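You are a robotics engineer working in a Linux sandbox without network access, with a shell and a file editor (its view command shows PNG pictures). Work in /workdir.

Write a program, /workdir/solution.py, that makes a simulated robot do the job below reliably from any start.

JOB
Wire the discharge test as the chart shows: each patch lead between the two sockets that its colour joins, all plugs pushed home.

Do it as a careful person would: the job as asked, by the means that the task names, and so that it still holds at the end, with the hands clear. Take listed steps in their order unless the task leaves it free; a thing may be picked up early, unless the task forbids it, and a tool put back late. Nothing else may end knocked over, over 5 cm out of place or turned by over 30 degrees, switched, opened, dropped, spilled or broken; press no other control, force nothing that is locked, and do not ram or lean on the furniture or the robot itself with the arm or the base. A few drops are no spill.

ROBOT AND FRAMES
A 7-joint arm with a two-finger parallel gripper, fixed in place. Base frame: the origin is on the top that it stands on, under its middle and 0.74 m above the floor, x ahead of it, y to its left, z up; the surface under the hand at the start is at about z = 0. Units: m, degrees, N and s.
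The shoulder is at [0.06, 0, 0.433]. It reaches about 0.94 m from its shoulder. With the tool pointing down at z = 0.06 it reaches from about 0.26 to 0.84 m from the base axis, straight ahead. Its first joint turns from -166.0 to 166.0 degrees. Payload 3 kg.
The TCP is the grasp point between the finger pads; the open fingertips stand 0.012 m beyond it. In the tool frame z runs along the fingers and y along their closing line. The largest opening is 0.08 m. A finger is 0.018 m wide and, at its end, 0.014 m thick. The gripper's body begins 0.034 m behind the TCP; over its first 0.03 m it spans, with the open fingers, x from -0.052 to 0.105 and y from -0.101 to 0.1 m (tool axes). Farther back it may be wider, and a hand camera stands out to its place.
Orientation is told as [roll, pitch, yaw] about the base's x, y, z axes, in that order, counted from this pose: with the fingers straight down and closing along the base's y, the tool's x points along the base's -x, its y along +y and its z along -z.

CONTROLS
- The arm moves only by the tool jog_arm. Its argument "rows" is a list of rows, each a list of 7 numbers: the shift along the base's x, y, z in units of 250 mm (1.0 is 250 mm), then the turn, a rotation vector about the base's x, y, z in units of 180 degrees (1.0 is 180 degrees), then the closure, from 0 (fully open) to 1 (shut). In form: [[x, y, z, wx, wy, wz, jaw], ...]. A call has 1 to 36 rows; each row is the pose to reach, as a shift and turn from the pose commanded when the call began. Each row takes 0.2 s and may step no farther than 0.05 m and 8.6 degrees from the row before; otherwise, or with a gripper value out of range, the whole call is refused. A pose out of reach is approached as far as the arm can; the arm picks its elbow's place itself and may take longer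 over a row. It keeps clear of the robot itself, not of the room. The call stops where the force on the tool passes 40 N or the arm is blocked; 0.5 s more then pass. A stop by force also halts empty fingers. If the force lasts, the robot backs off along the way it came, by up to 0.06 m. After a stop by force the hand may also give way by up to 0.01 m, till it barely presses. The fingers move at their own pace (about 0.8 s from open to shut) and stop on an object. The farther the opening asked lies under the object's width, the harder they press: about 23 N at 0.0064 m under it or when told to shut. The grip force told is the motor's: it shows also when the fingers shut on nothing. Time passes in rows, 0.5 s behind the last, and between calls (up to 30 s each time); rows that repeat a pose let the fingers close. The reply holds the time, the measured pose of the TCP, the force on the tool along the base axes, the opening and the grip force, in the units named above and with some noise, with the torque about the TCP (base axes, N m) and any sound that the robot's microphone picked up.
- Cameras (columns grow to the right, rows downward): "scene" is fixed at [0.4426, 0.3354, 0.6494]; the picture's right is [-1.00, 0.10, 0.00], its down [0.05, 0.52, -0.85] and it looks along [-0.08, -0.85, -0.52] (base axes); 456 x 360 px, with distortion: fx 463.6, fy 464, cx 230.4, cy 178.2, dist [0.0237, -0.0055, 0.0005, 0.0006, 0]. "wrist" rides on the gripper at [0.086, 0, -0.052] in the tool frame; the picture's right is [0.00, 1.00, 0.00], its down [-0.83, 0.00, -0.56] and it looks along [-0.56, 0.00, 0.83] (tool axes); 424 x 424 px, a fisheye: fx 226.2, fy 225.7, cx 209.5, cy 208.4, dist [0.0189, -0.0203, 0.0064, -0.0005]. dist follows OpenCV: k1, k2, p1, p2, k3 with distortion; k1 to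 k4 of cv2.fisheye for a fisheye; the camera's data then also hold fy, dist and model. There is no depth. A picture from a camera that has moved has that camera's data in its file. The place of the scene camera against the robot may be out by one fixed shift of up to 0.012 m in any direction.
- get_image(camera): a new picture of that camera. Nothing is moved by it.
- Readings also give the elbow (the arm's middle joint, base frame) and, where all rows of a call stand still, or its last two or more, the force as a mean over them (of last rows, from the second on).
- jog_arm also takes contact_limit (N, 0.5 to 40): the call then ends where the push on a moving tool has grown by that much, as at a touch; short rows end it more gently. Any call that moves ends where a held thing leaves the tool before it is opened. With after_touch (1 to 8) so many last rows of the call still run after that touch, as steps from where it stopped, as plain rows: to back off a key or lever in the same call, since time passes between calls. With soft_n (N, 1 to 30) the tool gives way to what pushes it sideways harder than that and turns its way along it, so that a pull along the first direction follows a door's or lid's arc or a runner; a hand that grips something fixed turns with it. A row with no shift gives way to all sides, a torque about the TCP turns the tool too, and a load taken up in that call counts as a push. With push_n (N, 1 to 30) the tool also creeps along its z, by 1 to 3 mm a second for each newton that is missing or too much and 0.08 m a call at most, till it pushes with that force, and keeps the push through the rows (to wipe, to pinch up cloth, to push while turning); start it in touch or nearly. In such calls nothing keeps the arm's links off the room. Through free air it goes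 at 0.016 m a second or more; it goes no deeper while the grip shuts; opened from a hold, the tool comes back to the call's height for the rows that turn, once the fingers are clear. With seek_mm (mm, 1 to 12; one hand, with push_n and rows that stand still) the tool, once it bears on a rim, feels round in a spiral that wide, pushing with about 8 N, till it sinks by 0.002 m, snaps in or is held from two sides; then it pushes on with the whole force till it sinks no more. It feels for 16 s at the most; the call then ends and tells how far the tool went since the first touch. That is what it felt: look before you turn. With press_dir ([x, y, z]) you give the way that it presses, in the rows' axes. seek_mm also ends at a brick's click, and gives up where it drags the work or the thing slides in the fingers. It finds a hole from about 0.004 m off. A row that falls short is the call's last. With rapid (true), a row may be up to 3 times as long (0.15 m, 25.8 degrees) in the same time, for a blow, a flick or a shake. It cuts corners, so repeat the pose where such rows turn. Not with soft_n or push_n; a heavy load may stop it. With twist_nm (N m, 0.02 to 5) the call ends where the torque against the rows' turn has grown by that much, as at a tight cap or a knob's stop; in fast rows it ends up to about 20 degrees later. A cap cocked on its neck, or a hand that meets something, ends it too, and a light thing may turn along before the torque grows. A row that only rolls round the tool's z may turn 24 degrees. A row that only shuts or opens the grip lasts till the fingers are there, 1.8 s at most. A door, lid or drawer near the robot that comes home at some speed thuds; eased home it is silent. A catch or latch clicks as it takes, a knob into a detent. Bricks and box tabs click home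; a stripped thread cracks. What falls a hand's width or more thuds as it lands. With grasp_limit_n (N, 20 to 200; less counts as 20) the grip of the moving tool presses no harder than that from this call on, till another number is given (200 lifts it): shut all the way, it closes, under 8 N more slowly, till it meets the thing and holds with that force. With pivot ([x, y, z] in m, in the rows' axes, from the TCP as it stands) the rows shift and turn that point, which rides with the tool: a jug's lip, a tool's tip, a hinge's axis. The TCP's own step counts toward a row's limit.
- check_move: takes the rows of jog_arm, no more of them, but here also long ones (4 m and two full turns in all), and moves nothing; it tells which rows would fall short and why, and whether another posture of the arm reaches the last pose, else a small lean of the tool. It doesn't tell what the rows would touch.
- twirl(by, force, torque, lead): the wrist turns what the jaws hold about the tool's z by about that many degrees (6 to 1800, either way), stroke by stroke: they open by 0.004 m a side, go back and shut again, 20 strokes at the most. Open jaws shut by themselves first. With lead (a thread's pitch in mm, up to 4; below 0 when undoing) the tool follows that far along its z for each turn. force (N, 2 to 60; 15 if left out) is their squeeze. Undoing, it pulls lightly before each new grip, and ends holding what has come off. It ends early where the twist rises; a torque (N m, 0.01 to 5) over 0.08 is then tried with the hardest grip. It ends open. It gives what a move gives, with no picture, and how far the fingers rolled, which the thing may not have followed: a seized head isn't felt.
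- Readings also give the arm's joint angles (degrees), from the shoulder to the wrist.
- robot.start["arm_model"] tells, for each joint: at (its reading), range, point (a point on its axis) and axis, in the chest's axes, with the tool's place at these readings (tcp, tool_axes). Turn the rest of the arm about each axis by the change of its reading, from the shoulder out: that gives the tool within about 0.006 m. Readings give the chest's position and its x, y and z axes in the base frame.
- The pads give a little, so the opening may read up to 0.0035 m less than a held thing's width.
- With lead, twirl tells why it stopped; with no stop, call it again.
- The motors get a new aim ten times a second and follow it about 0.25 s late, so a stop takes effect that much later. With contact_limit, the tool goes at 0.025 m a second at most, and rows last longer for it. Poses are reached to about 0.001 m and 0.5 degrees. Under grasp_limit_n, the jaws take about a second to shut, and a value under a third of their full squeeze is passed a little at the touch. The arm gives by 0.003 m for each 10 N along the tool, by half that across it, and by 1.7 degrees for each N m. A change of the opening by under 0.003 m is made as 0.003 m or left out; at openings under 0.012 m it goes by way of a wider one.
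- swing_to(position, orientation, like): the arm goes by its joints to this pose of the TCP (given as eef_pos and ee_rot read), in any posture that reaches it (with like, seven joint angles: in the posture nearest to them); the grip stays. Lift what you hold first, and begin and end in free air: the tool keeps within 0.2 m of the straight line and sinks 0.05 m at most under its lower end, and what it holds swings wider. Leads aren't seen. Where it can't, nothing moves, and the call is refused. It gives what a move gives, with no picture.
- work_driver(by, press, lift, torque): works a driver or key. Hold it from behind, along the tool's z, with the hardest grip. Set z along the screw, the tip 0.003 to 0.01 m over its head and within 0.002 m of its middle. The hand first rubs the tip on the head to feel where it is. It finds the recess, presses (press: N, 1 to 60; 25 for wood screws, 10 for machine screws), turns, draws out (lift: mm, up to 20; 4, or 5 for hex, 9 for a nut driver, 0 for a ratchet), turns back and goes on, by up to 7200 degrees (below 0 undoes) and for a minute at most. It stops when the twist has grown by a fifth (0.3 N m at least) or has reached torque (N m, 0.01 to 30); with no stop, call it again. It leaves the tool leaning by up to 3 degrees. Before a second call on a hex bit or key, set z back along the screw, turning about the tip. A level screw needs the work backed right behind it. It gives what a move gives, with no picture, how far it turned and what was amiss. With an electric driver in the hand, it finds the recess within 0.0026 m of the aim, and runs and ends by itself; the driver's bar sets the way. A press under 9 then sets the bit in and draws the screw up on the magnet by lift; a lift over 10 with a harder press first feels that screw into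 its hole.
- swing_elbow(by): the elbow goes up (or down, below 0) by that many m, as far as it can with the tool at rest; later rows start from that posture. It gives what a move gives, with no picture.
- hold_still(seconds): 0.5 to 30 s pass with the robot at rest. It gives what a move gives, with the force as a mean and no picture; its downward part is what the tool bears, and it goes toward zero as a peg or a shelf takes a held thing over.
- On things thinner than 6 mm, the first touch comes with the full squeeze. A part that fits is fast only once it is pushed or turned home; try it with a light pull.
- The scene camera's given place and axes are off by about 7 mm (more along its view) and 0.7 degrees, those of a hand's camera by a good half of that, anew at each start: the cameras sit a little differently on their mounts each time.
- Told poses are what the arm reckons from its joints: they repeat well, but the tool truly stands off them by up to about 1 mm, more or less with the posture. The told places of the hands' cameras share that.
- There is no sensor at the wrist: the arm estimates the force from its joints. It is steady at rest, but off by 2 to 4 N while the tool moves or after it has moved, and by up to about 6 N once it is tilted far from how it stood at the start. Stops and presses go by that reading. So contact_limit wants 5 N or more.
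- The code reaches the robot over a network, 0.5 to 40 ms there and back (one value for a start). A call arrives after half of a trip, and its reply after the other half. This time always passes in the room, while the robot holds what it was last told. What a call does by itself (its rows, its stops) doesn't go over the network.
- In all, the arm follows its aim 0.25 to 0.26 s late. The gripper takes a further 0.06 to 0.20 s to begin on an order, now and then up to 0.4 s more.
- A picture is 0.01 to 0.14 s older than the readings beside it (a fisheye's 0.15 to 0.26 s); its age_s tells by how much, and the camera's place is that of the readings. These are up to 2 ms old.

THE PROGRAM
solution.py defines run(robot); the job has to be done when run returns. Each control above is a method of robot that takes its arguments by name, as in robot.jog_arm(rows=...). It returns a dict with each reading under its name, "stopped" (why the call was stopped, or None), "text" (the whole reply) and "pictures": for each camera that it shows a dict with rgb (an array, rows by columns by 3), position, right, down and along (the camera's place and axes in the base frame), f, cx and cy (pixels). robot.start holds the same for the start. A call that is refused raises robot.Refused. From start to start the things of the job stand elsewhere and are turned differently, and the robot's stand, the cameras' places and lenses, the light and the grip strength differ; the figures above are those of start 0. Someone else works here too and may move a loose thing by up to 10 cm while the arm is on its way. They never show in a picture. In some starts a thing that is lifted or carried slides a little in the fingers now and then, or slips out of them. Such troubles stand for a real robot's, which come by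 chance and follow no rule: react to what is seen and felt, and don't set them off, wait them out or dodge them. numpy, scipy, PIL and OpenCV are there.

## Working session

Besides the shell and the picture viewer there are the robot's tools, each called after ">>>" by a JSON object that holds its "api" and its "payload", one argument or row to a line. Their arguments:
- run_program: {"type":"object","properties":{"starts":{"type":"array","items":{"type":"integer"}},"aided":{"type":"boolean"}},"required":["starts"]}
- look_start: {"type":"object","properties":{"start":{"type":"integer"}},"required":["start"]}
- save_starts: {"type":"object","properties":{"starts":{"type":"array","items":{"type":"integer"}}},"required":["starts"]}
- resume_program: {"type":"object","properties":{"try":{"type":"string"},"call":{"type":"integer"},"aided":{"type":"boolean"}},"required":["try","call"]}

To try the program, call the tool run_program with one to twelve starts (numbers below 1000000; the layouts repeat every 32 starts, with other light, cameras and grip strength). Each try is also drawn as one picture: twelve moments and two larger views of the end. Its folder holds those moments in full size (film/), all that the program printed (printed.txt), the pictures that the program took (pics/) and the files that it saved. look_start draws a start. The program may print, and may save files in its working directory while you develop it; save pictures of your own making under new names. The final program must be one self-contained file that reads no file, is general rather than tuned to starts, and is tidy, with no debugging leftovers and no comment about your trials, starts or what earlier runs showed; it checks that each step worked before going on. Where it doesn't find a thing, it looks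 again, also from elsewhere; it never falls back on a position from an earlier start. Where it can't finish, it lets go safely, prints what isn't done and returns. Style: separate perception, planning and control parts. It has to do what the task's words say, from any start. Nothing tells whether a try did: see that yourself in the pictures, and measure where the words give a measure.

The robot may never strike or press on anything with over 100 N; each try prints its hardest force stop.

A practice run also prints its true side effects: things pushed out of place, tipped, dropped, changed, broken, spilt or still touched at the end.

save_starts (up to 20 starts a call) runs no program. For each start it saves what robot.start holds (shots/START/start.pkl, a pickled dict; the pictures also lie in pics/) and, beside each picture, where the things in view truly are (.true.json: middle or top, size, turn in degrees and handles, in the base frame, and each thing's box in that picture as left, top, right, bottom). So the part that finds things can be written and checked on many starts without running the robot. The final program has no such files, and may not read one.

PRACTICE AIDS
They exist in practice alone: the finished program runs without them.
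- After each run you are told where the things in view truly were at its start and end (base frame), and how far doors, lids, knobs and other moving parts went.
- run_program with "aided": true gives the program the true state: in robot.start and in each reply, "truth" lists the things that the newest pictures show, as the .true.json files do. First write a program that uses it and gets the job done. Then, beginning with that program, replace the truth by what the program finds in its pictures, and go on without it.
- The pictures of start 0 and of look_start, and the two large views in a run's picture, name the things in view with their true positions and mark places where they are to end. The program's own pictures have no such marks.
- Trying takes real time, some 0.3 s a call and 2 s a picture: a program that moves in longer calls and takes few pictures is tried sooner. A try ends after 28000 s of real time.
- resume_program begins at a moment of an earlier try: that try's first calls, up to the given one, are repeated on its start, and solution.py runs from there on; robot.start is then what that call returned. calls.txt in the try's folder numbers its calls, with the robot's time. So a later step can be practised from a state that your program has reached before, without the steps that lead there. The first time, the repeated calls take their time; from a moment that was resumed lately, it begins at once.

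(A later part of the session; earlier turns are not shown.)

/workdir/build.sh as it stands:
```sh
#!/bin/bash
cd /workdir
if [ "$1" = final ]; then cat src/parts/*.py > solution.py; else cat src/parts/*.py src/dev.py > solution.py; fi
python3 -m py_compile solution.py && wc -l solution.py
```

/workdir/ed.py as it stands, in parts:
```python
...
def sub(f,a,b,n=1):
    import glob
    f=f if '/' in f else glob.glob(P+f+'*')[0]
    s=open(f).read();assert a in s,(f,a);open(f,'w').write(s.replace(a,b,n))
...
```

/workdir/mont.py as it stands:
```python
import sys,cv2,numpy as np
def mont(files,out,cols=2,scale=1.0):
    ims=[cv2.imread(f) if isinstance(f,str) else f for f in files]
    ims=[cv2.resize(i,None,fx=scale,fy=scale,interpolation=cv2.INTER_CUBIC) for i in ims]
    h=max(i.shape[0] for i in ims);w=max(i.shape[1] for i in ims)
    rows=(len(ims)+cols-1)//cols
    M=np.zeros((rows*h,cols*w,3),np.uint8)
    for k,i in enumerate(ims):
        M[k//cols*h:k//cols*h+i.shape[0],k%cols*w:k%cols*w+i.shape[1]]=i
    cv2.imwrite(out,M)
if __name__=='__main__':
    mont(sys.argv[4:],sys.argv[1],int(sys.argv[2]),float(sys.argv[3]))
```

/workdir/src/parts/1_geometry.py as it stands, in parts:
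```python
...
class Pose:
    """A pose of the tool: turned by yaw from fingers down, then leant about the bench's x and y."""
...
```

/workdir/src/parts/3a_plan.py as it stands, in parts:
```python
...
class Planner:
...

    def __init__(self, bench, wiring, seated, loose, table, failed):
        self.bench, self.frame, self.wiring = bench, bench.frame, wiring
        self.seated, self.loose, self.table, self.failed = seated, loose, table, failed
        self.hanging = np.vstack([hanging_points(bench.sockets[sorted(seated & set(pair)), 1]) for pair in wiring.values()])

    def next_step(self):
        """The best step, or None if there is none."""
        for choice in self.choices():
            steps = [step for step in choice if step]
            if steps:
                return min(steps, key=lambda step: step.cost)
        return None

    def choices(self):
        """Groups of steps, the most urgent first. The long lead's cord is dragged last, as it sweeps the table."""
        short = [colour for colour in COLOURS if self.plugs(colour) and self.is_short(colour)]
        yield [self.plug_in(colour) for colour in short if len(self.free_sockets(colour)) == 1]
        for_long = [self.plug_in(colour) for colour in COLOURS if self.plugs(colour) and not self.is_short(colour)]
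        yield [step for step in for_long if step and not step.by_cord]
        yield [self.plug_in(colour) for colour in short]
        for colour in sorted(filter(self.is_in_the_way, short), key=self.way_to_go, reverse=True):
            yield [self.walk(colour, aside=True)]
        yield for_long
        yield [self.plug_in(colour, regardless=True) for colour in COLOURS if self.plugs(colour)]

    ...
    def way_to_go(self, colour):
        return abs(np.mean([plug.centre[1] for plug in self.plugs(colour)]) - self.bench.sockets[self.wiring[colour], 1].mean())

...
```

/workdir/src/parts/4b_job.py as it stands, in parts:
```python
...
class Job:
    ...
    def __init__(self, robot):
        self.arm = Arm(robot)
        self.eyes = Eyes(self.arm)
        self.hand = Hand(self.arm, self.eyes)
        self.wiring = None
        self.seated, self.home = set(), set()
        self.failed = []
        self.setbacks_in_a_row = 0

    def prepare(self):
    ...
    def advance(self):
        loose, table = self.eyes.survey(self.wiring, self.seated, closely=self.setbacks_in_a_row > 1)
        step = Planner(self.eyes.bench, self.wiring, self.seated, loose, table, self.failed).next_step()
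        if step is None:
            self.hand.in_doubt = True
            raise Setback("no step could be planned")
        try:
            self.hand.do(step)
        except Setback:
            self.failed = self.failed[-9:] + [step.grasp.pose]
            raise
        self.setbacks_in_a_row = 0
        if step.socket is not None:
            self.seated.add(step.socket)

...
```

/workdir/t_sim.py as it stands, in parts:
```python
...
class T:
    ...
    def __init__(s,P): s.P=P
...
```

```bash
cd /workdir && cat src/dev.py && cat show.py pics.py lib.py ed.py && ls runs | tail -20
```

```text
# ---------------- development wrapper (not part of the final program) ----------------
import pickle,time,functools
LOG=open('log.txt','w');META=[];G={}
def mm(v): return np.round(np.array(v)*1000).astype(int).tolist()
def say(*a):
    arm=G['job'].arm
    print(f"[{G['n']} t{arm.reply['t']:.0f} p{len(META)}]",*a,file=LOG,flush=True)
def tplugs():
    j=G['job'];b=j.eyes.bench;out=[]
    for x in G.get('truth') or []:
        if 'plug' in x['name']:
            h=wrapped(x['yaw']+90-b.frame.heading);rise=x['tilt']-90
            out.append(Plug(x['name'].split()[0],b.frame.from_base(np.array(x['centre']))-.0105*direction(h),h,rise))
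    return out
def pd(p): return f"{p.colour[:3]}{mm(p.centre)}h{p.heading:.0f}"+(f"r{p.rise:.0f}" if abs(p.rise)>2 else '')
def near_truth(p):
    c=[q for q in tplugs() if q.colour==p.colour]
    c+=[replace(q,centre=q.along(.021),heading=wrapped(q.heading+180),rise=-q.rise) for q in c]
    return min(c,key=lambda q:np.linalg.norm(q.centre-p.centre)+1e-5*abs(wrapped(q.heading-p.heading))) if c else None
def desc(st):
    if st is None: return None
    return f"{pd(st.plug)} s{st.plug.score:.2f} grasp {mm(st.grasp.pose.position[:2])} y{st.grasp.pose.yaw:.0f}{'' if st.grasp.pose.roll==st.grasp.pose.pitch==0 else f' LEAN{st.grasp.pose.roll},{st.grasp.pose.pitch}'} o{st.grasp.opening*1000:.0f} c{st.grasp.cost:.1f} -> "+(f"socket {st.socket}" if st.socket is not None else f"{mm(st.release.position[:2])} y{st.release.yaw:.0f}")+(' CORD' if st.by_cord else '')+f" cost {st.cost:.1f}"
class Spy:
    def __init__(s,r): s.r=r;s.start=r.start;s.Refused=r.Refused;G['n']=0;G['truth']=r.start.get('truth')
    def jog_arm(s,**k):
        r=s.r.jog_arm(**k);G['n']+=1
        if r.get('truth'): G['truth']=r['truth']
        extra=[l for l in r['text'].split('\n') if l.startswith(('stopped','heard')) or 'commanded pose' in l or 'out of reach' in l]
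        extra=[l[:70] if l.startswith('stopped') else l[-110:] for l in extra]
        if 'job' in G and len(k['rows'])==2: G['F']=(G.get('F') or [])[-6:]+[(round(G['job'].arm.frame.from_base(np.array(r['eef_pos']))[0]*1000),round(G['job'].hand.free_force-(np.array(r['force'])@G['job'].arm.frame.axes)[0]))]
        J=r['joint angles'];G['J']=np.maximum(G.get('J',np.zeros(3)),[abs(J[2]),abs(J[4]),90-J[5]])
        if extra and 'job' in G: say('   !',extra,mm(G['job'].arm.frame.from_base(np.array(r['eef_pos']))),np.round(np.array(r['force'])@G['job'].arm.frame.axes),r['grip_width'])
        return r
    def swing_to(s,**k):
        say('   SWING',np.round(G['job'].arm.reply['joint angles']));return s.r.swing_to(**k)
    def check_move(s,**k):
        G['n']+=1;return s.r.check_move(**k)
    def get_image(s,**k):
        r=s.r.get_image(**k);G['n']+=1
        if r.get('truth'): G['truth']=r['truth']
        return r
def wrap(owner,name,after):
    f=getattr(owner,name) if owner else globals()[name]
    def g(*a,**k):
        r=f(*a,**k);after(r,*a,**k);return r
    if owner: setattr(owner,name,g)
    else: globals()[name]=g
def _shoot(r,arm,camera='wrist'):
    META.append((G['n'],{k:v for k,v in r.picture.items() if k!='rgb'},r.tcp,r.tool_axes,r.opening,G.get('truth')))
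wrap(Arm,'shoot',_shoot)
def _survey(r,eyes,wiring,seated,closely):
    loose,table=r;bad=[]
    for p in loose:
        q=near_truth(p)
        if q is not None and (np.linalg.norm(q.centre-p.centre)>.005 or abs(wrapped(q.heading-p.heading))>6 or p.score<.7): bad.append(pd(p)+f's{p.score:.2f} true '+pd(q))
    say('survey',len(table.views),' '.join(pd(p) for p in loose),*(['  BAD']+bad if bad else []))
    G.setdefault('surveys',[]).append((len(META),len(table.views),sorted(seated),[(p.position,p.yaw) for p in G['job'].failed]))
wrap(Eyes,'survey',_survey)
def _step(r,*a):
    say('STEP',desc(r),'J',np.round(G.pop('J')*[1,1,-1]+[0,0,90]).astype(int).tolist())
    L=open('log.txt').read()
    if L.count('STEP')>CAP[0] or L.count('Setback')>CAP[1]: raise G['job'].arm.robot.Refused('dev cap')
CAP=(30,5)
wrap(Planner,'next_step',_step)
wrap(Eyes,'seat_gaps',lambda r,*a:say('gaps',{k:round(v*1000,1).item() for k,v in sorted(r.items())}))
wrap(Eyes,'read_wiring',lambda r,*a:say('wiring',r))
wrap(Hand,'choose_rolls',lambda r,h:say('rolls',[int(x) for x in h.rolls]))
def _held(r,view,guess):
    q=near_truth(r);t=G['job'].arm.measured.position
    say('  held',np.round((r.centre-t)*1000,1),f'r{r.rise:.1f} h{r.heading:.1f} s{r.score:.2f} guess',np.round((guess.centre-t)*1000,1),*(['true',np.round((q.centre-t)*1000,1),q.rise,round(q.heading)] if q else []))
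wrap(None,'held_plug',_held)
def _in(tag):
    def f(r,h,pose): say('  '+tag,r,np.round((h.arm.measured.position-pose.position)*1000,1),np.round(h.arm.force),f'roll{pose.roll:.0f} pitch{pose.pitch:.0f}')
    return f
wrap(Hand,'slides_in',_in('slide'));wrap(Hand,'feels_way_in',_in('feel'))
wrap(Hand,'press',lambda r,h,*a:say('  press',r,np.round(h.arm.measured.position*1000,1),np.round(h.arm.force),h.arm.width,round(h.arm.reply['grip_force']),G.pop('F',None)))
def _print(*a,**k):
    if 'job' in G: say('PRINT',*a)
    G['last']=a
_p=print
_run=run
def run(robot):
    global print
    init=Job.__init__
    def i2(s,r): init(s,r);G['job']=s
    Job.__init__=i2
    def pr(*a,**k):
        if 'file' in k: return _p(*a,**k)
        _print(*a)
    print=pr;t0=time.process_time()
    try: _run(Spy(robot))
    finally:
        j=G['job'];b=j.eyes.bench
        if b: say('truth',' '.join(pd(p) for p in tplugs()))
        pickle.dump((b and (b.frame.origin,b.frame.heading,b.sockets,b.mount),META,G.get('surveys')),open('meta.pkl','wb'))
        L=open('log.txt').read()
        _p(*G.get('last',[]),'steps',L.count('STEP'),'setbacks',L.count('Setback'),'t',round(j.arm.reply['t']),'cpu',round(time.process_time()-t0))
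import sys,re
# condensed log: only the eventful lines
f=open(f'runs/{sys.argv[1]}/log.txt').read().split('\n')
lo=int(sys.argv[2]) if len(sys.argv)>2 else 0; hi=int(sys.argv[3]) if len(sys.argv)>3 else 10**9
full=len(sys.argv)>4
for l in f:
    m=re.match(r'\[(\d+) ',l)
    if not m or not lo<=int(m[1])<=hi: continue
    if 'wiring' in l or "'heard: snap'" in l or 'slide True' in l: continue
    if 'the force on the tool changed' in l and not full: continue
    if '  held' in l and ' r0.0' in l and not full: continue
    if 'survey' in l and not full:
        if 'BAD' not in l: continue
        l=l[:l.index('survey')+9]+l[l.index('BAD'):]
    l=re.sub(r' t\d+ ',' ',l);l=l.replace(', ',',');l=re.sub(r' J \[.*','',l);l=re.sub(r' s0\.9\d| s1\.00| o25| c0\.0','',l)
    l=re.sub(r' grasp \[[^\]]*\]','',l) if 'CORD' not in l else l
    print(l[:330 if full else 200])
import sys
exec(open('lib.py').read())
R=Run(sys.argv[1]);ims=[]
for p in sys.argv[4:]:
    im=cv2.imread(R.files[int(p)-1]);cv2.putText(im,p,(5,20),0,.6,(0,255,0),2);ims.append(im)
mont(ims,'v/a.png',int(sys.argv[2]),float(sys.argv[3]))
import pickle,glob,time,sys,numpy as np
from mont import mont
DBG={}
for _f in sorted(glob.glob('/workdir/src/parts/*.py')): exec(compile(open(_f).read(),_f,'exec'))
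GS=[0,2,3,4,5,7,9,11,13,14]
def gathered(s):
    o,h,out=pickle.load(open(f'runs/012_start{s}/gather.pkl','rb'))
    return Frame(o[0],o[1],h),[(x[0],Shot(*x[1:5]),x[5]) for x in out]
def bgr(a): return np.ascontiguousarray(a[...,::-1])
def bench_for(s):
    o,h,S,m=pickle.load(open('v/benches.pkl','rb'))[s];return Bench(Frame(o[0],o[1],h),S,m)
def true_plugs(truth,b):
    out=[]
    for x in truth:
        if 'plug' in x['name']:
            h=wrapped(x['yaw']+90-b.frame.heading);rise=x['tilt']-90
            out.append(Plug(x['name'].split()[0],b.frame.from_base(np.array(x['centre']))-.0105*direction(h),h,rise))
    return out
def show_map(M,plugs=(),truth=()):
    C=M.colours
    m=np.dstack([C['blue']+C['black'],C['yellow']+C['black'],C['red']+C['yellow']+C['black']])
    m=(np.clip(m,0,1)*200).astype(np.uint8);m[~M.seen]=(0,50,0);m=np.ascontiguousarray(m[::-1,::-1])
    px=lambda p:(int((M.y[-1]-p[1])/M.CELL),int((M.x[-1]-p[0])/M.CELL))
    for p in plugs: cv2.arrowedLine(m,px(p.along(-.016)),px(p.along(.036)),(0,255,0),1)
    for p in truth: cv2.circle(m,px(p.centre),2,(255,0,255),-1)
    return m
def crop(view,plug,img=None,half=40,k=4,outline=True):
    c=view.project(plug.centre).astype(int);im=bgr(view.rgb) if img is None else cv2.cvtColor((img*255).astype(np.uint8),cv2.COLOR_GRAY2BGR)
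    im=cv2.copyMakeBorder(im,300,300,300,300,0)[c[1]-half+300:c[1]+half+300,c[0]-half+300:c[0]+half+300]
    im=cv2.resize(im,None,fx=k,fy=k,interpolation=cv2.INTER_CUBIC)
    if outline:
      for part in PLUG_PARTS:
        q=(view.project(plug.centre+part@plug.axes.T)-c+half+.5)*k-.5
        cv2.polylines(im,[cv2.convexHull((q*16).astype(np.int32))],True,(0,255,0),1,cv2.LINE_AA,4)
    return im
import json,os
class Run:
    def __init__(s,name):
        s.d=glob.glob(f'runs/{name}')[0];b,s.meta,s.surveys=pickle.load(open(s.d+'/meta.pkl','rb'))
        s.files=sorted(glob.glob(s.d+'/pics/*.png'),key=lambda f:int(os.path.basename(f).split('_')[0]))[2:]
        s.bench=Bench(Frame(b[0][0],b[0][1],b[1]),b[2],b[3])
    def shot(s,p):
        "p counts from 1 as in the log"
        n,pic,tcp,ax,op,tr=s.meta[p-1];f=s.files[p-1]
        return Shot({**pic,'rgb':cv2.imread(f)[...,::-1].copy()},tcp,ax,op)
    def view(s,p): return View(s.shot(p),s.bench)
    def truth(s,p): return true_plugs(s.meta[p-1][5] or [],s.bench)
    def tcp(s,p): return s.bench.frame.from_base(s.meta[p-1][2])
def mm(v): return np.round(np.array(v)*1000,1).tolist()
def pd(p): return f"{p.colour[:3]}{mm(p.centre)}h{p.heading:.0f}r{p.rise:.0f}s{p.score:.2f}"
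def any_bench(s):
    B=pickle.load(open('v/benches.pkl','rb'))
    if s in B: return bench_for(s)
    f=glob.glob(f'runs/017_start{s}/bench.pkl')
    if f:
        o,h,S,m=pickle.load(open(f[0],'rb'));return Bench(Frame(o[0],o[1],h),S,m)
    st=pickle.load(open(f'shots/{s}/start.pkl','rb'));return Bench(find_row(st['pictures']['scene']))
def start_truth(s):
    out={}
    for c in ('scene','wrist'):
        d=json.load(open(f'shots/{s}/pics/000_{c}.true.json'))
        for x in d.get('things',d): out[(x['name'],tuple(x['centre']))]=x
    return list(out.values())
W={'red': [1, 2], 'yellow': [3, 4], 'blue': [5, 6], 'black': [0, 7]}
def planner(R,p):
    n,k,seated,failed=[x for x in R.surveys if x[0]==p][0];seated=set(seated)
    sitting=[seated_plug(c,R.bench.sockets[s]) for c in COLOURS for s in seated&set(W[c])]
    M=TableMap([R.view(i) for i in range(p-k+1,p+1)],sitting)
    loose=[q for c in COLOURS for q in M.loose_plugs(c)[:len(set(W[c])-seated)]]
    return Planner(R.bench,W,seated,loose,M,[Pose(a,b) for a,b in failed])
def desc(st):
    if st is None: return None
    f=lambda v:np.round(np.array(v[:2])*1000).astype(int).tolist();g=st.grasp.pose
    return f"{st.plug.colour} {f(st.plug.centre)} h{st.plug.heading:.0f} y{g.yaw:.0f} lean{g.roll:.0f},{g.pitch:.0f} c{st.grasp.cost:.1f} -> "+(f"socket {st.socket}" if st.socket is not None else f"{f(st.release.position)}")+(f' CORD at {f(g.position)}' if st.by_cord else '')+f" cost {st.cost:.1f}"
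P='/workdir/src/parts/'
def sub(f,a,b,n=1):
    import glob
    f=f if '/' in f else glob.glob(P+f+'*')[0]
    s=open(f).read();assert a in s,(f,a);open(f,'w').write(s.replace(a,b,n))
def between(f,a,b,new):
    "replaces from the start of a up to (not including) b"
    import glob
    f=f if '/' in f else glob.glob(P+f+'*')[0]
    s=open(f).read();i=s.index(a);j=s.index(b,i+1) if b else len(s);open(f,'w').write(s[:i]+new+s[j:])
012_start5
012_start7
012_start9
013_start0
014_start0
014_start5
015_start0
016_start0
016_start13
016_start5
016_start7
017_start12
017_start13
017_start15
017_start4
018_start1
018_start15
018_start4
018_start8
019_start8
```

```bash
cd /workdir && cat t_sim.py | head -60; cat > /tmp/e.py <<'EOF'
exec(open('/workdir/ed.py').read())
sub('3a','def __init__(self, bench, wiring, seated, loose, table, failed):','def __init__(self, bench, wiring, seated, loose, table, failed, last_moved):')
sub('3a','self.seated, self.loose, self.table, self.failed = seated, loose, table, failed','self.seated, self.loose, self.table = seated, loose, table\n        self.failed, self.last_moved = failed, last_moved')
sub('3a','''        for colour in sorted(filter(self.is_in_the_way, short), key=self.way_to_go, reverse=True):''','''        for colour in sorted(filter(self.is_in_the_way, short), key=lambda c: (c != self.last_moved, -self.way_to_go(c))):''')
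sub('4b','self.seated, loose, table, self.failed).next_step()','self.seated, loose, table, self.failed, self.last_moved).next_step()')
sub('4b','''        self.failed = []
''','''        self.failed = []
        self.last_moved = None
''')
sub('4b','''        self.setbacks_in_a_row = 0
        if step.socket is not None:''','''        self.setbacks_in_a_row, self.last_moved = 0, step.plug.colour
        if step.socket is not None:''')
sub('/workdir/lib.py','[Pose(a,b) for a,b in failed])','[Pose(a,b) for a,b in failed],None)')
EOF
python3 /tmp/e.py; grep -n "Planner(" *.py
```

```text
exec(open('lib.py').read())
class T:
    colours={c:0 for c in COLOURS}
    def __init__(s,P): s.P=P
    def cord_points(s,cs):
        out=[np.zeros((0,2))]
        for c in cs:
            q=[p for p in s.P if p.colour==c]
            if len(q)==2 and c!='black':
                a,b=[p.along(-.02)[:2] for p in q];t=np.linspace(0,1,60)[:,None];d=[direction(p.heading)[:2]*-.18 for p in q]
                out.append((1-t)**3*a+3*t*(1-t)**2*(a+d[0])+3*t*t*(1-t)*(b+d[1])+t**3*b)
        return np.vstack(out)
    def value(s,l,p): return np.zeros(len(p))
Planner.tug=lambda s,p:Step(p,Grasp(Pose(p.centre),0,0),0,release=Pose(np.array([-.22,-.1,.016])),by_cord=True)
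for s in map(int,sys.argv[1:]) if sys.argv[1:] else range(16):
    b=any_bench(s);P=[replace(p,score=1) for p in true_plugs(start_truth(s),b)];seated=set();out=[];t=time.time()
    for k in range(30):
        st=Planner(b,W,seated,P,T(P),[]).next_step()
        if st is None: out.append('NONE');break
        P=[p for p in P if p is not st.plug];c=st.plug.colour[0].upper() if st.plug.colour!='black' else 'K'
        if st.socket is not None: seated.add(st.socket);out.append(f'{c}#{st.socket}')
        else: P.append(replace(st.plug,centre=st.release.position-GRIP_RISE*UP,heading=0));out.append(f"{c}{'~'*st.by_cord}({st.release.position[0]*100:.0f},{st.release.position[1]*100:.0f})")
        if len(seated)==8:break
    print(s,len(out),' '.join(out))
lib.py:70:    return Planner(R.bench,W,seated,loose,M,[Pose(a,b) for a,b in failed],None)
solution.py:1616:        step = Planner(self.eyes.bench, self.wiring, self.seated, loose, table, self.failed).next_step()
t_first.py:9:    pl=Planner(b,W,set(),P,T(),[]);out=[]
t_near.py:12:        g=Planner(b,{},set(),[replace(q,score=1)],TableMap.__new__(TableMap),[]);g.foreign_cords=lambda c:np.zeros((0,2))
t_plan.py:15:        t=time.time();st=Planner(b,W,seated,loose,M,[]).next_step();print('   ',desc(st),round(time.time()-t,1))
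t_sim.py:18:        st=Planner(b,W,seated,P,T(P),[]).next_step()
```

```bash
cd /workdir && sed -i 's/T(P),\[\]).next_step()/T(P),[],last).next_step()/; s/seated=set();out=\[\];t=time.time()/seated=set();out=[];last=None/; s/^        P=\[p for p in P if p is not st.plug\];/        last=st.plug.colour;P=[p for p in P if p is not st.plug];/' t_sim.py && python3 t_sim.py 15 4 8 && ./build.sh; nproc
```

```text
15 14 K#0 R(-24,6) R(-24,0) B#6 B#5 Y(-8,3) Y(-11,9) Y#4 Y#3 R(-16,16) R#2 R#1 K~(-22,-10) K#7
4 16 K#7 R(-24,-12) R(-24,0) B#6 B#5 Y(-8,6) Y(-11,12) K(-8,25) K#0 Y#4 Y#3 R(-22,6) R(-22,0) R(-13,16) R#2 R#1
8 17 K#7 K(-13,22) K#0 R(-16,-19) R(-24,-9) R(-24,-16) B(-11,0) B#6 B#5 Y(-11,-3) Y#3 Y#4 R(-22,3) R(-22,-3) R(-19,16) R#2 R#1
1758 solution.py
2
```

>>> {"api": "run_program", "payload": {
  "starts": [4,8,15,10,6,11],
  "aided": true
}}

```text
start 4: the program ran to its end; ended at 773 s after 526 calls; force stops 0; side effects: none; picture: runs/020_start4/film.png
truly, at the start (base frame, m): red patch lead middle [0.127, 0.469, 0.003]; red banana plug middle [0.227, 0.446, 0.007], turned -122.0 degrees; red banana plug middle [0.195, 0.391, 0.007], turned -121.0 degrees; yellow patch lead middle [0.434, 0.645, 0.003]; yellow banana plug middle [0.511, 0.577, 0.007], turned -149.0 degrees; yellow banana plug middle [0.456, 0.544, 0.007], turned -149.0 degrees; blue patch lead middle [0.234, 0.458, 0.003]; blue banana plug middle [0.335, 0.44, 0.007], turned -118.0 degrees; blue banana plug middle [0.305, 0.383, 0.007], turned -118.0 degrees; black patch lead middle [0.255, 0.588, 0.002]; black banana plug middle [0.135, 0.324, 0.007], turned -142.0 degrees; black banana plug middle [0.558, 0.613, 0.007], turned -142.0 degrees
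truly, at the end (base frame, m): red patch lead middle [0.413, 0.527, 0.032]; red banana plug middle [0.499, 0.502, 0.036], turned -135.0 degrees; red banana plug middle [0.453, 0.456, 0.036], turned -135.0 degrees; yellow patch lead middle [0.319, 0.458, 0.022]; yellow banana plug middle [0.41, 0.413, 0.036], turned -135.0 degrees; yellow banana plug middle [0.364, 0.367, 0.036], turned -135.0 degrees; blue patch lead middle [0.231, 0.37, 0.022]; blue banana plug middle [0.322, 0.325, 0.036], turned -135.0 degrees; blue banana plug middle [0.276, 0.279, 0.036], turned -135.0 degrees; black patch lead middle [0.272, 0.528, 0.011]; black banana plug middle [0.234, 0.237, 0.036], turned -135.0 degrees; black banana plug middle [0.541, 0.544, 0.036], turned -135.0 degrees; wiring chart middle [0.519, 0.193, 0.133], turned -139.0 degrees
All leads are wired as the chart shows. steps 17 setbacks 0 t 774 cpu 53

start 8: the program ran to its end; ended at 832 s after 561 calls; force stops 0; side effects: none; picture: runs/020_start8/film.png
truly, at the start (base frame, m): red patch lead middle [0.249, 0.394, 0.003]; red banana plug middle [0.339, 0.344, 0.007], turned -138.0 degrees; red banana plug middle [0.292, 0.301, 0.007], turned -138.0 degrees; yellow patch lead middle [0.388, 0.594, 0.003]; yellow banana plug middle [0.483, 0.554, 0.007], turned -130.0 degrees; yellow banana plug middle [0.441, 0.506, 0.007], turned -130.0 degrees; blue patch lead middle [0.287, 0.505, 0.003]; blue banana plug middle [0.384, 0.47, 0.007], turned -128.0 degrees; blue banana plug middle [0.345, 0.419, 0.007], turned -128.0 degrees; black patch lead middle [0.252, 0.558, 0.002]; black banana plug middle [0.232, 0.26, 0.007], turned -125.0 degrees; black banana plug middle [0.526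, 0.677, 0.007], turned -125.0 degrees
truly, at the end (base frame, m): red patch lead middle [0.478, 0.547, 0.022]; red banana plug middle [0.57, 0.502, 0.036], turned -135.0 degrees; red banana plug middle [0.523, 0.456, 0.036], turned -135.0 degrees; yellow patch lead middle [0.39, 0.458, 0.022]; yellow banana plug middle [0.481, 0.413, 0.036], turned -135.0 degrees; yellow banana plug middle [0.435, 0.367, 0.036], turned -135.0 degrees; blue patch lead middle [0.302, 0.371, 0.022]; blue banana plug middle [0.393, 0.325, 0.036], turned -135.0 degrees; blue banana plug middle [0.347, 0.279, 0.036], turned -135.0 degrees; black patch lead middle [0.324, 0.511, 0.01]; black banana plug middle [0.304, 0.237, 0.036], turned -135.0 degrees; black banana plug middle [0.612, 0.544, 0.036], turned -135.0 degrees; wiring chart middle [0.712, 0.304, 0.133], turned -130.0 degrees
All leads are wired as the chart shows. steps 18 setbacks 0 t 832 cpu 53

start 15: the program ran to its end; ended at 858 s after 590 calls; force stops 0; side effects: none; picture: runs/020_start15/film.png
truly, at the start (base frame, m): red patch lead middle [0.209, 0.442, 0.004]; red banana plug middle [0.306, 0.406, 0.007], turned -129.0 degrees; red banana plug middle [0.266, 0.356, 0.007], turned -130.0 degrees; yellow patch lead middle [0.406, 0.494, 0.005]; yellow banana plug middle [0.497, 0.445, 0.007], turned -136.0 degrees; yellow banana plug middle [0.451, 0.401, 0.007], turned -136.0 degrees; blue patch lead middle [0.261, 0.329, 0.007]; blue banana plug middle [0.356, 0.293, 0.007], turned -128.0 degrees; blue banana plug middle [0.317, 0.243, 0.007], turned -128.0 degrees; black patch lead middle [0.353, 0.455, 0.002]; black banana plug middle [0.253, 0.174, 0.007], turned -141.0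 degrees; black banana plug middle [0.649, 0.495, 0.007], turned -141.0 degrees; wiring chart middle [0.595, 0.118, 0.133], turned -132.0 degrees
truly, at the end (base frame, m): red patch lead middle [0.449, 0.421, 0.03]; red banana plug middle [0.534, 0.396, 0.036], turned -135.0 degrees; red banana plug middle [0.488, 0.35, 0.036], turned -135.0 degrees; yellow patch lead middle [0.355, 0.353, 0.022]; yellow banana plug middle [0.446, 0.307, 0.036], turned -135.0 degrees; yellow banana plug middle [0.4, 0.261, 0.036], turned -135.0 degrees; blue patch lead middle [0.266, 0.265, 0.028]; blue banana plug middle [0.357, 0.219, 0.036], turned -135.0 degrees; blue banana plug middle [0.311, 0.173, 0.036], turned -135.0 degrees; black patch lead middle [0.321, 0.428, 0.01]; black banana plug middle [0.269, 0.131, 0.036], turned -135.0 degrees; black banana plug middle [0.577, 0.438, 0.036], turned -135.0 degrees; wiring chart middle [0.595, 0.118, 0.133], turned -132.0 degrees
All leads are wired as the chart shows. steps 15 setbacks 0 t 858 cpu 59

start 10: the program ran to its end; ended at 954 s after 579 calls; force stops 1, the hardest at 40 N; side effects: none; picture: runs/020_start10/film.png
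truly, at the start (base frame, m): red patch lead middle [0.281, 0.347, 0.003]; red banana plug middle [0.373, 0.3, 0.007], turned -135.0 degrees; red banana plug middle [0.328, 0.255, 0.007], turned -135.0 degrees; yellow patch lead middle [0.436, 0.487, 0.003]; yellow banana plug middle [0.524, 0.433, 0.007], turned -140.0 degrees; yellow banana plug middle [0.475, 0.391, 0.007], turned -140.0 degrees; blue patch lead middle [0.351, 0.437, 0.003]; blue banana plug middle [0.436, 0.379, 0.007], turned -142.0 degrees; blue banana plug middle [0.385, 0.339, 0.007], turned -142.0 degrees; black patch lead middle [0.254, 0.414, 0.002]; black banana plug middle [0.193, 0.121, 0.007], turned -133.0 degrees; black banana plug middle [0.541, 0.494, 0.007], turned -133.0 degrees; wiring chart middle [0.61, 0.148, 0.133], turned -131.0 degrees
truly, at the end (base frame, m): red patch lead middle [0.498, 0.469, 0.065]; red banana plug middle [0.569, 0.431, 0.036], turned 45.0 degrees; red banana plug middle [0.524, 0.385, 0.036], turned 45.0 degrees; yellow patch lead middle [0.393, 0.389, 0.019]; yellow banana plug middle [0.481, 0.343, 0.036], turned -135.0 degrees; yellow banana plug middle [0.435, 0.297, 0.036], turned -135.0 degrees; blue patch lead middle [0.303, 0.3, 0.019]; blue banana plug middle [0.393, 0.254, 0.036], turned -135.0 degrees; blue banana plug middle [0.347, 0.208, 0.036], turned -135.0 degrees; black patch lead middle [0.361, 0.464, 0.01]; black banana plug middle [0.304, 0.166, 0.036], turned -135.0 degrees; black banana plug middle [0.612, 0.474, 0.036], turned -135.0 degrees; wiring chart middle [0.61, 0.148, 0.133], turned -131.0 degrees
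All leads are wired as the chart shows. steps 22 setbacks 1 t 954 cpu 67

start 6: the program ran to its end; ended at 683 s after 447 calls; force stops 0; side effects: none; picture: runs/020_start6/film.png
truly, at the start (base frame, m): red patch lead middle [0.251, 0.365, 0.003]; red banana plug middle [0.338, 0.309, 0.007], turned -141.0 degrees; red banana plug middle [0.288, 0.269, 0.007], turned -141.0 degrees; yellow patch lead middle [0.405, 0.589, 0.003]; yellow banana plug middle [0.497, 0.544, 0.007], turned -134.0 degrees; yellow banana plug middle [0.453, 0.498, 0.007], turned -134.0 degrees; blue patch lead middle [0.321, 0.458, 0.003]; blue banana plug middle [0.424, 0.453, 0.007], turned -111.0 degrees; blue banana plug middle [0.401, 0.393, 0.007], turned -111.0 degrees; black patch lead middle [0.296, 0.539, 0.002]; black banana plug middle [0.256, 0.243, 0.007], turned -129.0 degrees; black banana plug middle [0.578, 0.639, 0.007], turned -129.0 degrees
truly, at the end (base frame, m): red patch lead middle [0.478, 0.547, 0.023]; red banana plug middle [0.569, 0.502, 0.036], turned -135.0 degrees; red banana plug middle [0.524, 0.456, 0.036], turned -135.0 degrees; yellow patch lead middle [0.39, 0.459, 0.022]; yellow banana plug middle [0.481, 0.413, 0.036], turned -135.0 degrees; yellow banana plug middle [0.435, 0.368, 0.036], turned -135.0 degrees; blue patch lead middle [0.302, 0.37, 0.023]; blue banana plug middle [0.393, 0.325, 0.036], turned -135.0 degrees; blue banana plug middle [0.347, 0.279, 0.036], turned -135.0 degrees; black patch lead middle [0.327, 0.51, 0.01]; black banana plug middle [0.304, 0.237, 0.036], turned -135.0 degrees; black banana plug middle [0.612, 0.544, 0.036], turned -135.0 degrees; wiring chart middle [0.67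, 0.273, 0.133], turned -133.0 degrees
All leads are wired as the chart shows. steps 15 setbacks 0 t 683 cpu 48

start 11: the program ran to its end; ended at 1066 s after 708 calls; force stops 0; side effects: none; picture: runs/020_start11/film.png
truly, at the start (base frame, m): red patch lead middle [0.29, 0.296, 0.003]; red banana plug middle [0.391, 0.274, 0.007], turned -121.0 degrees; red banana plug middle [0.358, 0.219, 0.007], turned -121.0 degrees; yellow patch lead middle [0.459, 0.511, 0.005]; yellow banana plug middle [0.562, 0.493, 0.007], turned -117.0 degrees; yellow banana plug middle [0.53, 0.44, 0.007], turned -115.0 degrees; blue patch lead middle [0.385, 0.427, 0.004]; blue banana plug middle [0.488, 0.409, 0.007], turned -116.0 degrees; blue banana plug middle [0.456, 0.354, 0.007], turned -116.0 degrees; black patch lead middle [0.401, 0.465, 0.002]; black banana plug middle [0.319, 0.178, 0.007], turned -139.0 degrees; black banana plug middle [0.696, 0.521, 0.007], turned -138.0 degrees; wiring chart middle [0.722, 0.192, 0.133], turned -138.0 degrees
truly, at the end (base frame, m): red patch lead middle [0.251, 0.181, 0.013]; red banana plug middle [0.317, 0.119, 0.009], turned -161.0 degrees; red banana plug middle [0.285, 0.145, 0.009], turned 180.0 degrees; yellow patch lead middle [0.425, 0.353, 0.023]; yellow banana plug middle [0.516, 0.307, 0.036], turned -135.0 degrees; yellow banana plug middle [0.471, 0.261, 0.036], turned -135.0 degrees; blue patch lead middle [0.337, 0.264, 0.022]; blue banana plug middle [0.428, 0.219, 0.036], turned -135.0 degrees; blue banana plug middle [0.382, 0.173, 0.036], turned -135.0 degrees; black patch lead middle [0.385, 0.426, 0.01]; black banana plug middle [0.34, 0.131, 0.036], turned -135.0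 degrees; black banana plug middle [0.647, 0.438, 0.036], turned -135.0 degrees; wiring chart middle [0.722, 0.192, 0.133], turned -138.0 degrees
Not done: the red, black lead(s). steps 25 setbacks 6 t 1066 cpu 107
```

```bash
cd /workdir; python3 show.py 020_start11; echo; python3 show.py 020_start10
```

```text
[34 p12] rolls [0,0,0,0,0,0,0,0]
[40 p15] STEP bla[-64,-199,5]h-4 y-4 -> socket 7 cost 1.0
[62 p17]   press True [ -18.2 -217.1   45.9] [-2.  1. -1.] 0.012 39 [(-43,1),(-23,10),(-23,13),(-19,8),(-18,12),(-18,17),(-18,1)]
[70 p20] STEP red[-81,-83,7]h15 y15 -> [-162,-62] y0 cost 4.5
[87 p24] STEP red[-66,-143,7]h6 y6 -> [-242,-125] y0 cost 3.4
[104 p28] STEP red[-161,-70,8]h21 y21 c0.2 -> [-267,62] y0 cost 1.5
[121 p32] STEP blu[-90,20,7]h22 y22 -> [-107,-94] y0 cost 4.4
[138 p36] STEP blu[-107,75,7]h41 y41 -> [-107,-31] y0 cost 3.1
[155 p40] STEP blu[-105,-97,6]h-9 y-9 -> socket 6 cost 2.1
[178 p42]   press True [ -18.  -157.2   44.2] [-2. -0. -2.] 0.012 39 [(-24,7),(-23,10),(-22,15),(-18,8),(-18,13),(-18,19),(-18,2)]
[186 p45] STEP blu[-98,-39,7]h45 y45 -> socket 5 cost 1.0
[195 p47]   held [ 1.6 -0.1 -9.3] r-5.1 h1.2 guess [ 1.6  0.  -8.6] true [ 1.8 -0.6 -8.2] -1 1
[201 p47]   slide False [ 2.1 -0.3  0.3] [-17.  -4.   2.] roll-0 pitch-5
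[204 p48]   held [ 1.6  0.1 -9.2] r-5.3 h0.7 guess [ 1.6  0.  -8.6] true [ 2.   0.2 -8.3] -1 0
[209 p48]    ! ['stopped in row 2: it sank and bears again,or is held from two sides; '] [-27,-92,42] [-2.  1.  0.] 0.012
[209 p48]   feel True [11.8  0.3 -2.5] [-2.  1.  0.] roll-0 pitch-5
[216 p48]   press False [-24.6 -92.5  42.3] [-2.  0. -1.] 0.012 39 [(-27,4),(-26,9),(-26,11),(-25,14),(-25,19),(-25,23),(-25,1)]
[234 p48]   press True [-39.7 -92.2  43.4] [-1.  0. -0.] 0.0081 0 [(-45,10),(-45,12),(-44,15),(-43,18),(-40,14),(-40,20),(-40,1)]
[243 p51] STEP yel[-100,132,7]h20 y20 -> [-107,31] y0 cost 4.2
[260 p55] STEP yel[-112,188,7]h39 y39 -> [-107,94] y0 cost 3.1
[277 p59] STEP bla[-41,310,5]h12 y12 LEAN16,0 o19 c0.7 -> [-80,250] y0 cost 3.5
[294 p63] STEP bla[-78,249,6]h-8 y-8 -> socket 0 cost 1.0
[316 p65]   press True [-19.1 218.   45.4] [-3. -0.  2.] 0.012 39 [(-42,2),(-25,8),(-24,11),(-24,13),(-19,9),(-19,11),(-19,1)]
[324 p68] STEP yel[-104,30,7]h-7 y-7 -> socket 4 cost 2.1
[346 p70]   press True [-18.2 -32.2  45.4] [-1.  3.  1.] 0.012 39 [(-43,-1),(-24,7),(-23,10),(-23,13),(-22,15),(-18,12),(-18,0)]
[354 p73] STEP yel[-98,87,7]h45 y45 -> socket 3 cost 1.0
[376 p75]   press True [-18.3  32.9  45.4] [ 1.  1. -5.] 0.012 39 [(-44,1),(-24,6),(-24,8),(-23,11),(-22,14),(-18,9),(-18,-3)]
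[384 p78] STEP red[-266,61,11]h2r-10 y2 -> [-192,156] y0 cost 3.8
[401 p82] survey 3 BAD red[-257,156,14]h-46r-7s0.84 true red[-259,155,11]h-26r-24
[401 p82] STEP red[-257,156,14]h-46r-7 s0.84 y-46 c0.2 -> socket 2 cost 2.6
[417 p84]   slide False [ 8.3 -0.6 -0.1] [-17.  -2.   2.] roll0 pitch0
[425 p85]   feel False [8.9 3.  5.1] [-9.  0. -4.] roll0 pitch0
[434 p86]    ! ['stopped in row 2: it sank and bears again,or is held from two sides; '] [-24,92,58] [-3. -0. -1.] 0.0117
[434 p86]   feel True [14.3 -0.2  0.6] [-3. -0. -1.] roll0 pitch0
[441 p86]   press False [-23.6  92.2  58. ] [-3. -0. -2.] 0.0117 34 [(-24,5),(-24,9),(-24,12),(-24,15),(-23,18),(-23,20),(-24,2)]
[460 p86]   press False [-35.7  92.5  44.9] [-5. -2.  3.] 0.0078 0 [(-40,3),(-39,5),(-38,5),(-36,6),(-35,8),(-34,10),(-36,4)]
[471 p90] gaps {0: 0.6,3: 0.1,4: 0.0,5: 0.5,6: -0.7,7: 1.9}
[490 p90]   press False [ -39.8 -218.5   43.9] [-2.  1. -2.] 0.0084 0 [(-40,1),(-39,7),(-39,11),(-39,18),(-39,23),(-39,29),(-40,1)]
[494 p90]    SWING [116.  13. -70. 134.  18.  43.  78.]
[512 p99] survey 9 BAD red[-65,-228,26]h151r18s0.71 true red[-60,-236,14]h-25r-32 red[-77,-221,33]h167s0.67 true red[-60,-236,14]h-25r-32
[512 p99] STEP None
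[512 p99] PRINT Setback: no step could be planned
[520 p103] gaps {0: 0.3,3: -0.2,4: -0.3,5: 0.2,6: -0.4,7: -3.4}
[526 p106] survey 3 BAD red[-65,-228,28]h-32r-9s0.78 true red[-60,-236,14]h-25r-32 red[-76,-222,30]h-191s0.66 true red[-60,-236,14]h-25r-32
[526 p106] STEP None
[526 p106] PRINT Setback: no step could be planned
[534 p110] gaps {0: 0.4,3: -0.2,4: -0.1,5: 0.4,6: -0.5,7: -3.8}
[552 p119] survey 9 BAD red[-62,-230,24]h-207r20s0.73 true red[-60,-236,14]h-25r-32 red[-72,-224,30]h160r6s0.69 true red[-60,-236,14]h-25r-32
[552 p119] STEP None
[552 p119] PRINT Setback: no step could be planned
[560 p123] gaps {0: 0.5,3: -0.0,4: -0.2,5: 0.3,6: -0.1}
[578 p132] survey 9 BAD red[-64,-229,26]h148r21s0.73 true red[-60,-236,14]h-25r-32 red[-123,-288,6]h0s0.00 true red[-60,-236,14]h-25r-32 bla[-3,-220,15]h2r-13s0.63 true bla[5,-217,36]h180
[578 p132] STEP red[-64,-229,26]h148r21 s0.73 y148 LEAN7,-14 c0.2 -> [-105,-219] y0 cost 16.3
[583 p133]    ! ['far as the arm can: row 4 (row 4: joint 6 at its end (1 is at the shoulder); short by 0.006 m and 0.0 degrees)'] [-62,-234,51] [-1.  0. -1.] 0.0252
[583 p133] PRINT Setback: something was in the fingers' way
[603 p142] survey 9 BAD red[-60,-233,21]h144r19s0.79 true red[-59,-238,14]h-25r-30 red[-129,-291,6]h0s0.00 true red[-59,-238,14]h-25r-30 bla[-18,-90,6]h0s0.00 true bla[-16,-217,36]h-0
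[603 p142] STEP red[-60,-233,21]h144r19 s0.79 y144 LEAN0,-14 c2.2 -> [-80,-219] y0 cost 16.3
[608 p143] PRINT Setback: something was in the fingers' way
[628 p152] survey 9 BAD red[-62,-239,14]h-40r-19s0.85 true red[-63,-241,11]h-28r-24 bla[-13,-221,14]h3r7s0.65 true bla[-17,-217,36]h-0
[628 p152] STEP bla[-13,-221,14]h3r7 s0.65 grasp [-168,-204] y140 o16 c1.4 -> [-293,13] y140 CORD cost 3.7
[635 p153]    ! ['heard: pop'] [-196,-156,55] [-1. -0. -1.] 0.0024
[646 p156] STEP bla[-213,-100,5]h-15 y-15 -> socket 7 cost 1.0
[655 p158]   held [ 2.   0.2 -7.3] r-6.0 h-0.0 guess [ 2.   0.  -9.6] true [ 1.4 -0.6 -9.3] 0 0
[665 p158]   press False [ -27.5 -217.5   42.4] [-5.  2. -2.] 0.012 40 [(-292,0),(-43,1),(-44,1),(-43,1),(-28,19),(-27,25),(-27,3)]
[683 p158]   press True [ -39.8 -217.6   44.5] [-5. -0.  2.] 0.0081 0 [(-45,9),(-44,12),(-41,8),(-40,11),(-40,14),(-39,22),(-40,3)]
[692 p161] STEP None
[692 p161] PRINT Setback: no step could be planned
[700 p165] gaps {0: 0.4,3: 0.1,4: -0.3,5: 0.3,6: -0.6}
[706 p168] survey 3 BAD bla[-254,-3,1]h111s0.85 true bla[-16,-217,36]h-0
[706 p168] STEP bla[-254,-3,1]h111 s0.85 y111 -> socket 7 cost 1.0
[706 p168] PRINT Stopped: dev cap
[707 p168] PRINT Not done: the red,black lead(s).
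[707 p168] truth red[-23,-237,9]h-26 red[-62,-238,9]h-45 yel[-16,32,36]h-0 yel[-15,-32,36]h-0 blu[-16,-92,36]h-0 blu[-16,-157,36]h-0 bla[-16,-217,36]h-0 bla[-16,218,36]h-0

[34 p12] rolls [0,0,0,0,0,0,0,0]
[40 p15] survey 3 BAD bla[-62,-333,1]h3r5s0.88 true bla[-63,-328,7]h2
[40 p15] STEP bla[-80,181,6]h2 y2 -> socket 0 cost 1.0
[62 p17]   press True [-17.8 217.5  45.2] [-3. -2.  0.] 0.0121 31 [(-43,1),(-24,7),(-23,10),(-22,11),(-22,14),(-18,11),(-18,2)]
[70 p20] survey 3 BAD bla[-63,-331,3]h2r4s0.88 true bla[-63,-328,7]h2
[70 p20] STEP red[-63,-74,8]h0 y0 o19 c0.1 -> [-162,0] y0 cost 4.9
[87 p24] survey 3 BAD bla[-62,-333,1]h2r4s0.87 true bla[-63,-328,7]h1
[87 p24] STEP red[-95,-116,7]h-7 y-7 -> [-242,-62] y0 cost 3.2
[104 p28] survey 3 BAD bla[-62,-333,1]h2r4s0.89 true bla[-63,-328,7]h1
[104 p28] STEP blu[-82,-36,8]h-7 y-7 -> [-82,-156] y0 cost 3.5
[121 p32] survey 3 BAD bla[-63,-333,1]h1r4s0.88 true bla[-63,-328,7]h1
[121 p32] STEP blu[-74,17,7]h36 y26 o28 c0.1 -> [-82,-94] y0 cost 1.2
[138 p36] survey 3 BAD bla[-63,-333,1]h1r5s0.89 true bla[-64,-329,7]h-0
[138 p36] STEP red[-180,-57,7]h-67 y-77 o28 c0.3 -> [-242,62] y0 cost 2.0
[159 p40] survey 3 BAD bla[-63,-333,1]h1r5s0.89 true bla[-64,-329,7]h-0
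[159 p40] STEP blu[-86,-145,7]h-27 y-27 -> socket 6 cost 2.0
[182 p42]   press True [ -18.2 -157.8   46.4] [-2.  0. -4.] 0.0121 31 [(-24,7),(-23,10),(-23,13),(-19,9),(-18,12),(-18,16),(-18,1)]
[190 p45] survey 3 BAD bla[-63,-333,1]h1r4s0.88 true bla[-64,-329,7]h-0
[190 p45] STEP blu[-60,-103,8]h13r-2 y13 -> socket 5 cost 1.0
[199 p47]   held [ 2.4 -0.1 -9.4] r-5.7 h-0.1 guess [ 2.4  0.  -9.4] true [ 2.   0.6 -8.9] -2 0
[213 p47]   press True [-18.9 -92.7  43.8] [-0.  0. -4.] 0.0121 31 [(-26,7),(-26,10),(-25,13),(-24,17),(-23,20),(-19,14),(-19,-1)]
[221 p50] survey 3 BAD bla[-63,-333,1]h1r4s0.89 true bla[-64,-329,7]h-0
[221 p50] STEP yel[-50,127,8]h-5 y-5 c0.3 -> [-107,125] y0 cost 3.8
[238 p54] survey 3 BAD bla[-65,-332,1]h1r6s0.89 true bla[-64,-328,7]h-1
[238 p54] STEP yel[-69,70,8]h-6 y-6 -> socket 4 cost 2.6
[261 p56]   press True [-18.6 -32.6  45.3] [-1.  0. -1.] 0.0121 31 [(-25,6),(-24,8),(-24,11),(-22,14),(-18,9),(-18,14),(-19,0)]
[269 p59] survey 3 BAD bla[-63,-334,0]h-0r5s0.88 true bla[-64,-328,7]h-2
[269 p59] STEP yel[-71,109,9]h47 y27 o32 c0.5 -> socket 3 cost 1.5
[278 p61]   held [ 2.2  0.3 -9.1] r-5.3 h0.2 guess [ 2.2  0.  -9.8] true [ 1.5  0.6 -8.7] -3 0
[291 p61]   press True [-18.2  32.2  43.9] [-0.  4. -6.] 0.0121 31 [(-44,1),(-25,5),(-24,7),(-23,10),(-22,12),(-18,8),(-18,-1)]
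[299 p64] survey 3 BAD bla[-63,-333,1]h-0r5s0.88 true bla[-64,-328,7]h-2
[299 p64] STEP red[-220,-74,8]h-102r-3 y78 c0.2 -> [-215,-62] y180 cost 7.4
[317 p68] survey 3 BAD bla[-63,-333,1]h-4r2s0.87 true bla[-64,-328,7]h-4
[317 p68] STEP red[-200,-73,7]h-47 y-47 -> [-217,0] y0 cost 4.9
[334 p72] survey 3 BAD bla[-64,-331,3]h-4r4s0.88 true bla[-64,-328,7]h-4
[334 p72] STEP red[-299,57,5]h113 y113 c0.2 -> [-162,156] y0 cost 4.1
[352 p76] survey 3 BAD bla[-62,-334,-1]h-4r4s0.89 true bla[-64,-328,7]h-5
[352 p76] STEP red[-249,98,7]h-112 s0.88 y68 c0.2 -> [-240,94] y180 cost 4.7
[370 p80] survey 3 BAD bla[-63,-332,2]h-4r4s0.88 true bla[-64,-328,7]h-5
[370 p80] STEP red[-227,85,7]h-38 s0.89 y-38 -> [-82,94] y0 cost 3.0
[387 p84] survey 3 BAD red[-98,96,9]h18s0.99 true red[-98,98,7]h5 bla[-63,-333,1]h-4r4s0.90 true bla[-64,-328,7]h-5
[387 p84] STEP red[-193,161,8]h39 y39 c0.2 -> socket 1 cost 2.2
[409 p86]   press False [-22.1 157.4  44.4] [-1.  0. -7.] 0.0121 31 [(-43,0),(-24,4),(-24,9),(-24,11),(-23,13),(-22,15),(-22,-1)]
[427 p86]   press True [-40.4 157.6  44.7] [ 0.  1. -1.] 0.0084 0 [(-45,6),(-45,10),(-44,13),(-43,15),(-39,11),(-39,13),(-40,1)]
[436 p89] survey 3 BAD red[-115,141,21]h-147r-19s0.88 true red[-111,129,14]h133r-33 bla[-63,-332,1]h-4r4s0.88 true bla[-64,-328,7]h-5
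[436 p89] STEP red[-115,141,21]h-147r-19 s0.88 y33 -> [-130,94] y180 cost 3.5
[455 p93] survey 3 BAD bla[-63,-332,2]h-4r4s0.89 true bla[-64,-328,7]h-5
[455 p93] STEP red[-134,100,8]h-50 y-50 -> socket 2 cost 1.0
[477 p95]   press False [-19.2  92.3  43.7] [-1.  2. -4.] 0.0121 31 [(-43,0),(-22,3),(-21,6),(-21,8),(-20,11),(-19,13),(-19,1)]
[496 p95]   press True [-39.5  92.6  43.7] [-3.  1. -2.] 0.0084 0 [(-44,7),(-44,10),(-44,13),(-39,10),(-39,13),(-39,15),(-40,2)]
[505 p98] survey 3 BAD bla[-65,-332,1]h-4r5s0.87 true bla[-64,-328,7]h-5
[505 p98] STEP bla[-65,-332,1]h-4r5 s0.87 grasp [-219,-267] y-70 o16 c1.6 -> [-284,-26] y-70 CORD cost 3.8
[512 p99]    ! ['stopped in row 1: the force on the tool passed its limit at 40 N (the '] [-220,-267,13] [ 0.  0. -1.] 0.0109
[512 p99] PRINT Setback: the jaws stand at 10.9 mm
[522 p102] survey 3 BAD bla[-63,-333,1]h-6r4s0.87 true bla[-65,-328,7]h-7
[522 p102] STEP bla[-63,-333,1]h-6r4 s0.87 grasp [-228,-249] y-71 o16 c1.8 -> [-293,-8] y-71 CORD cost 3.8
[543 p106] STEP bla[-203,-173,5]h-26 y-26 -> socket 7 cost 1.0
[566 p108]   press True [ -17.  -217.1   45.4] [-2.  0. -2.] 0.0121 31 [(-43,-1),(-23,8),(-22,11),(-21,14),(-17,9),(-17,13),(-17,1)]
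[569 p108]    SWING [ 99.   7. -47. 134.   8.  42.  91.]
[577 p112] gaps {0: -0.7,1: 0.2,2: -0.1,3: 0.5,4: 0.0,5: 0.8,6: 0.2,7: 0.2}
[578 p112] PRINT All leads are wired as the chart shows.
[578 p112] truth red[5,157,36]h180 red[5,93,36]h180 yel[-16,33,36]h-0 yel[-16,-32,36]h-0 blu[-16,-92,36]h-0 blu[-16,-158,36]h-0 bla[-17,-218,36]h-0 bla[-16,218,36]h-0
```

```bash
cd /workdir && python3 pics.py 020_start11 4 0.9 76 77 78 80 81 82 83 84 85 86 87 88 && cp v/a.png v/b.png && python3 pics.py 020_start10 4 0.9 18 19 22 23 26 27 34 35 38 39 62 63
```

```text
(no output)
```

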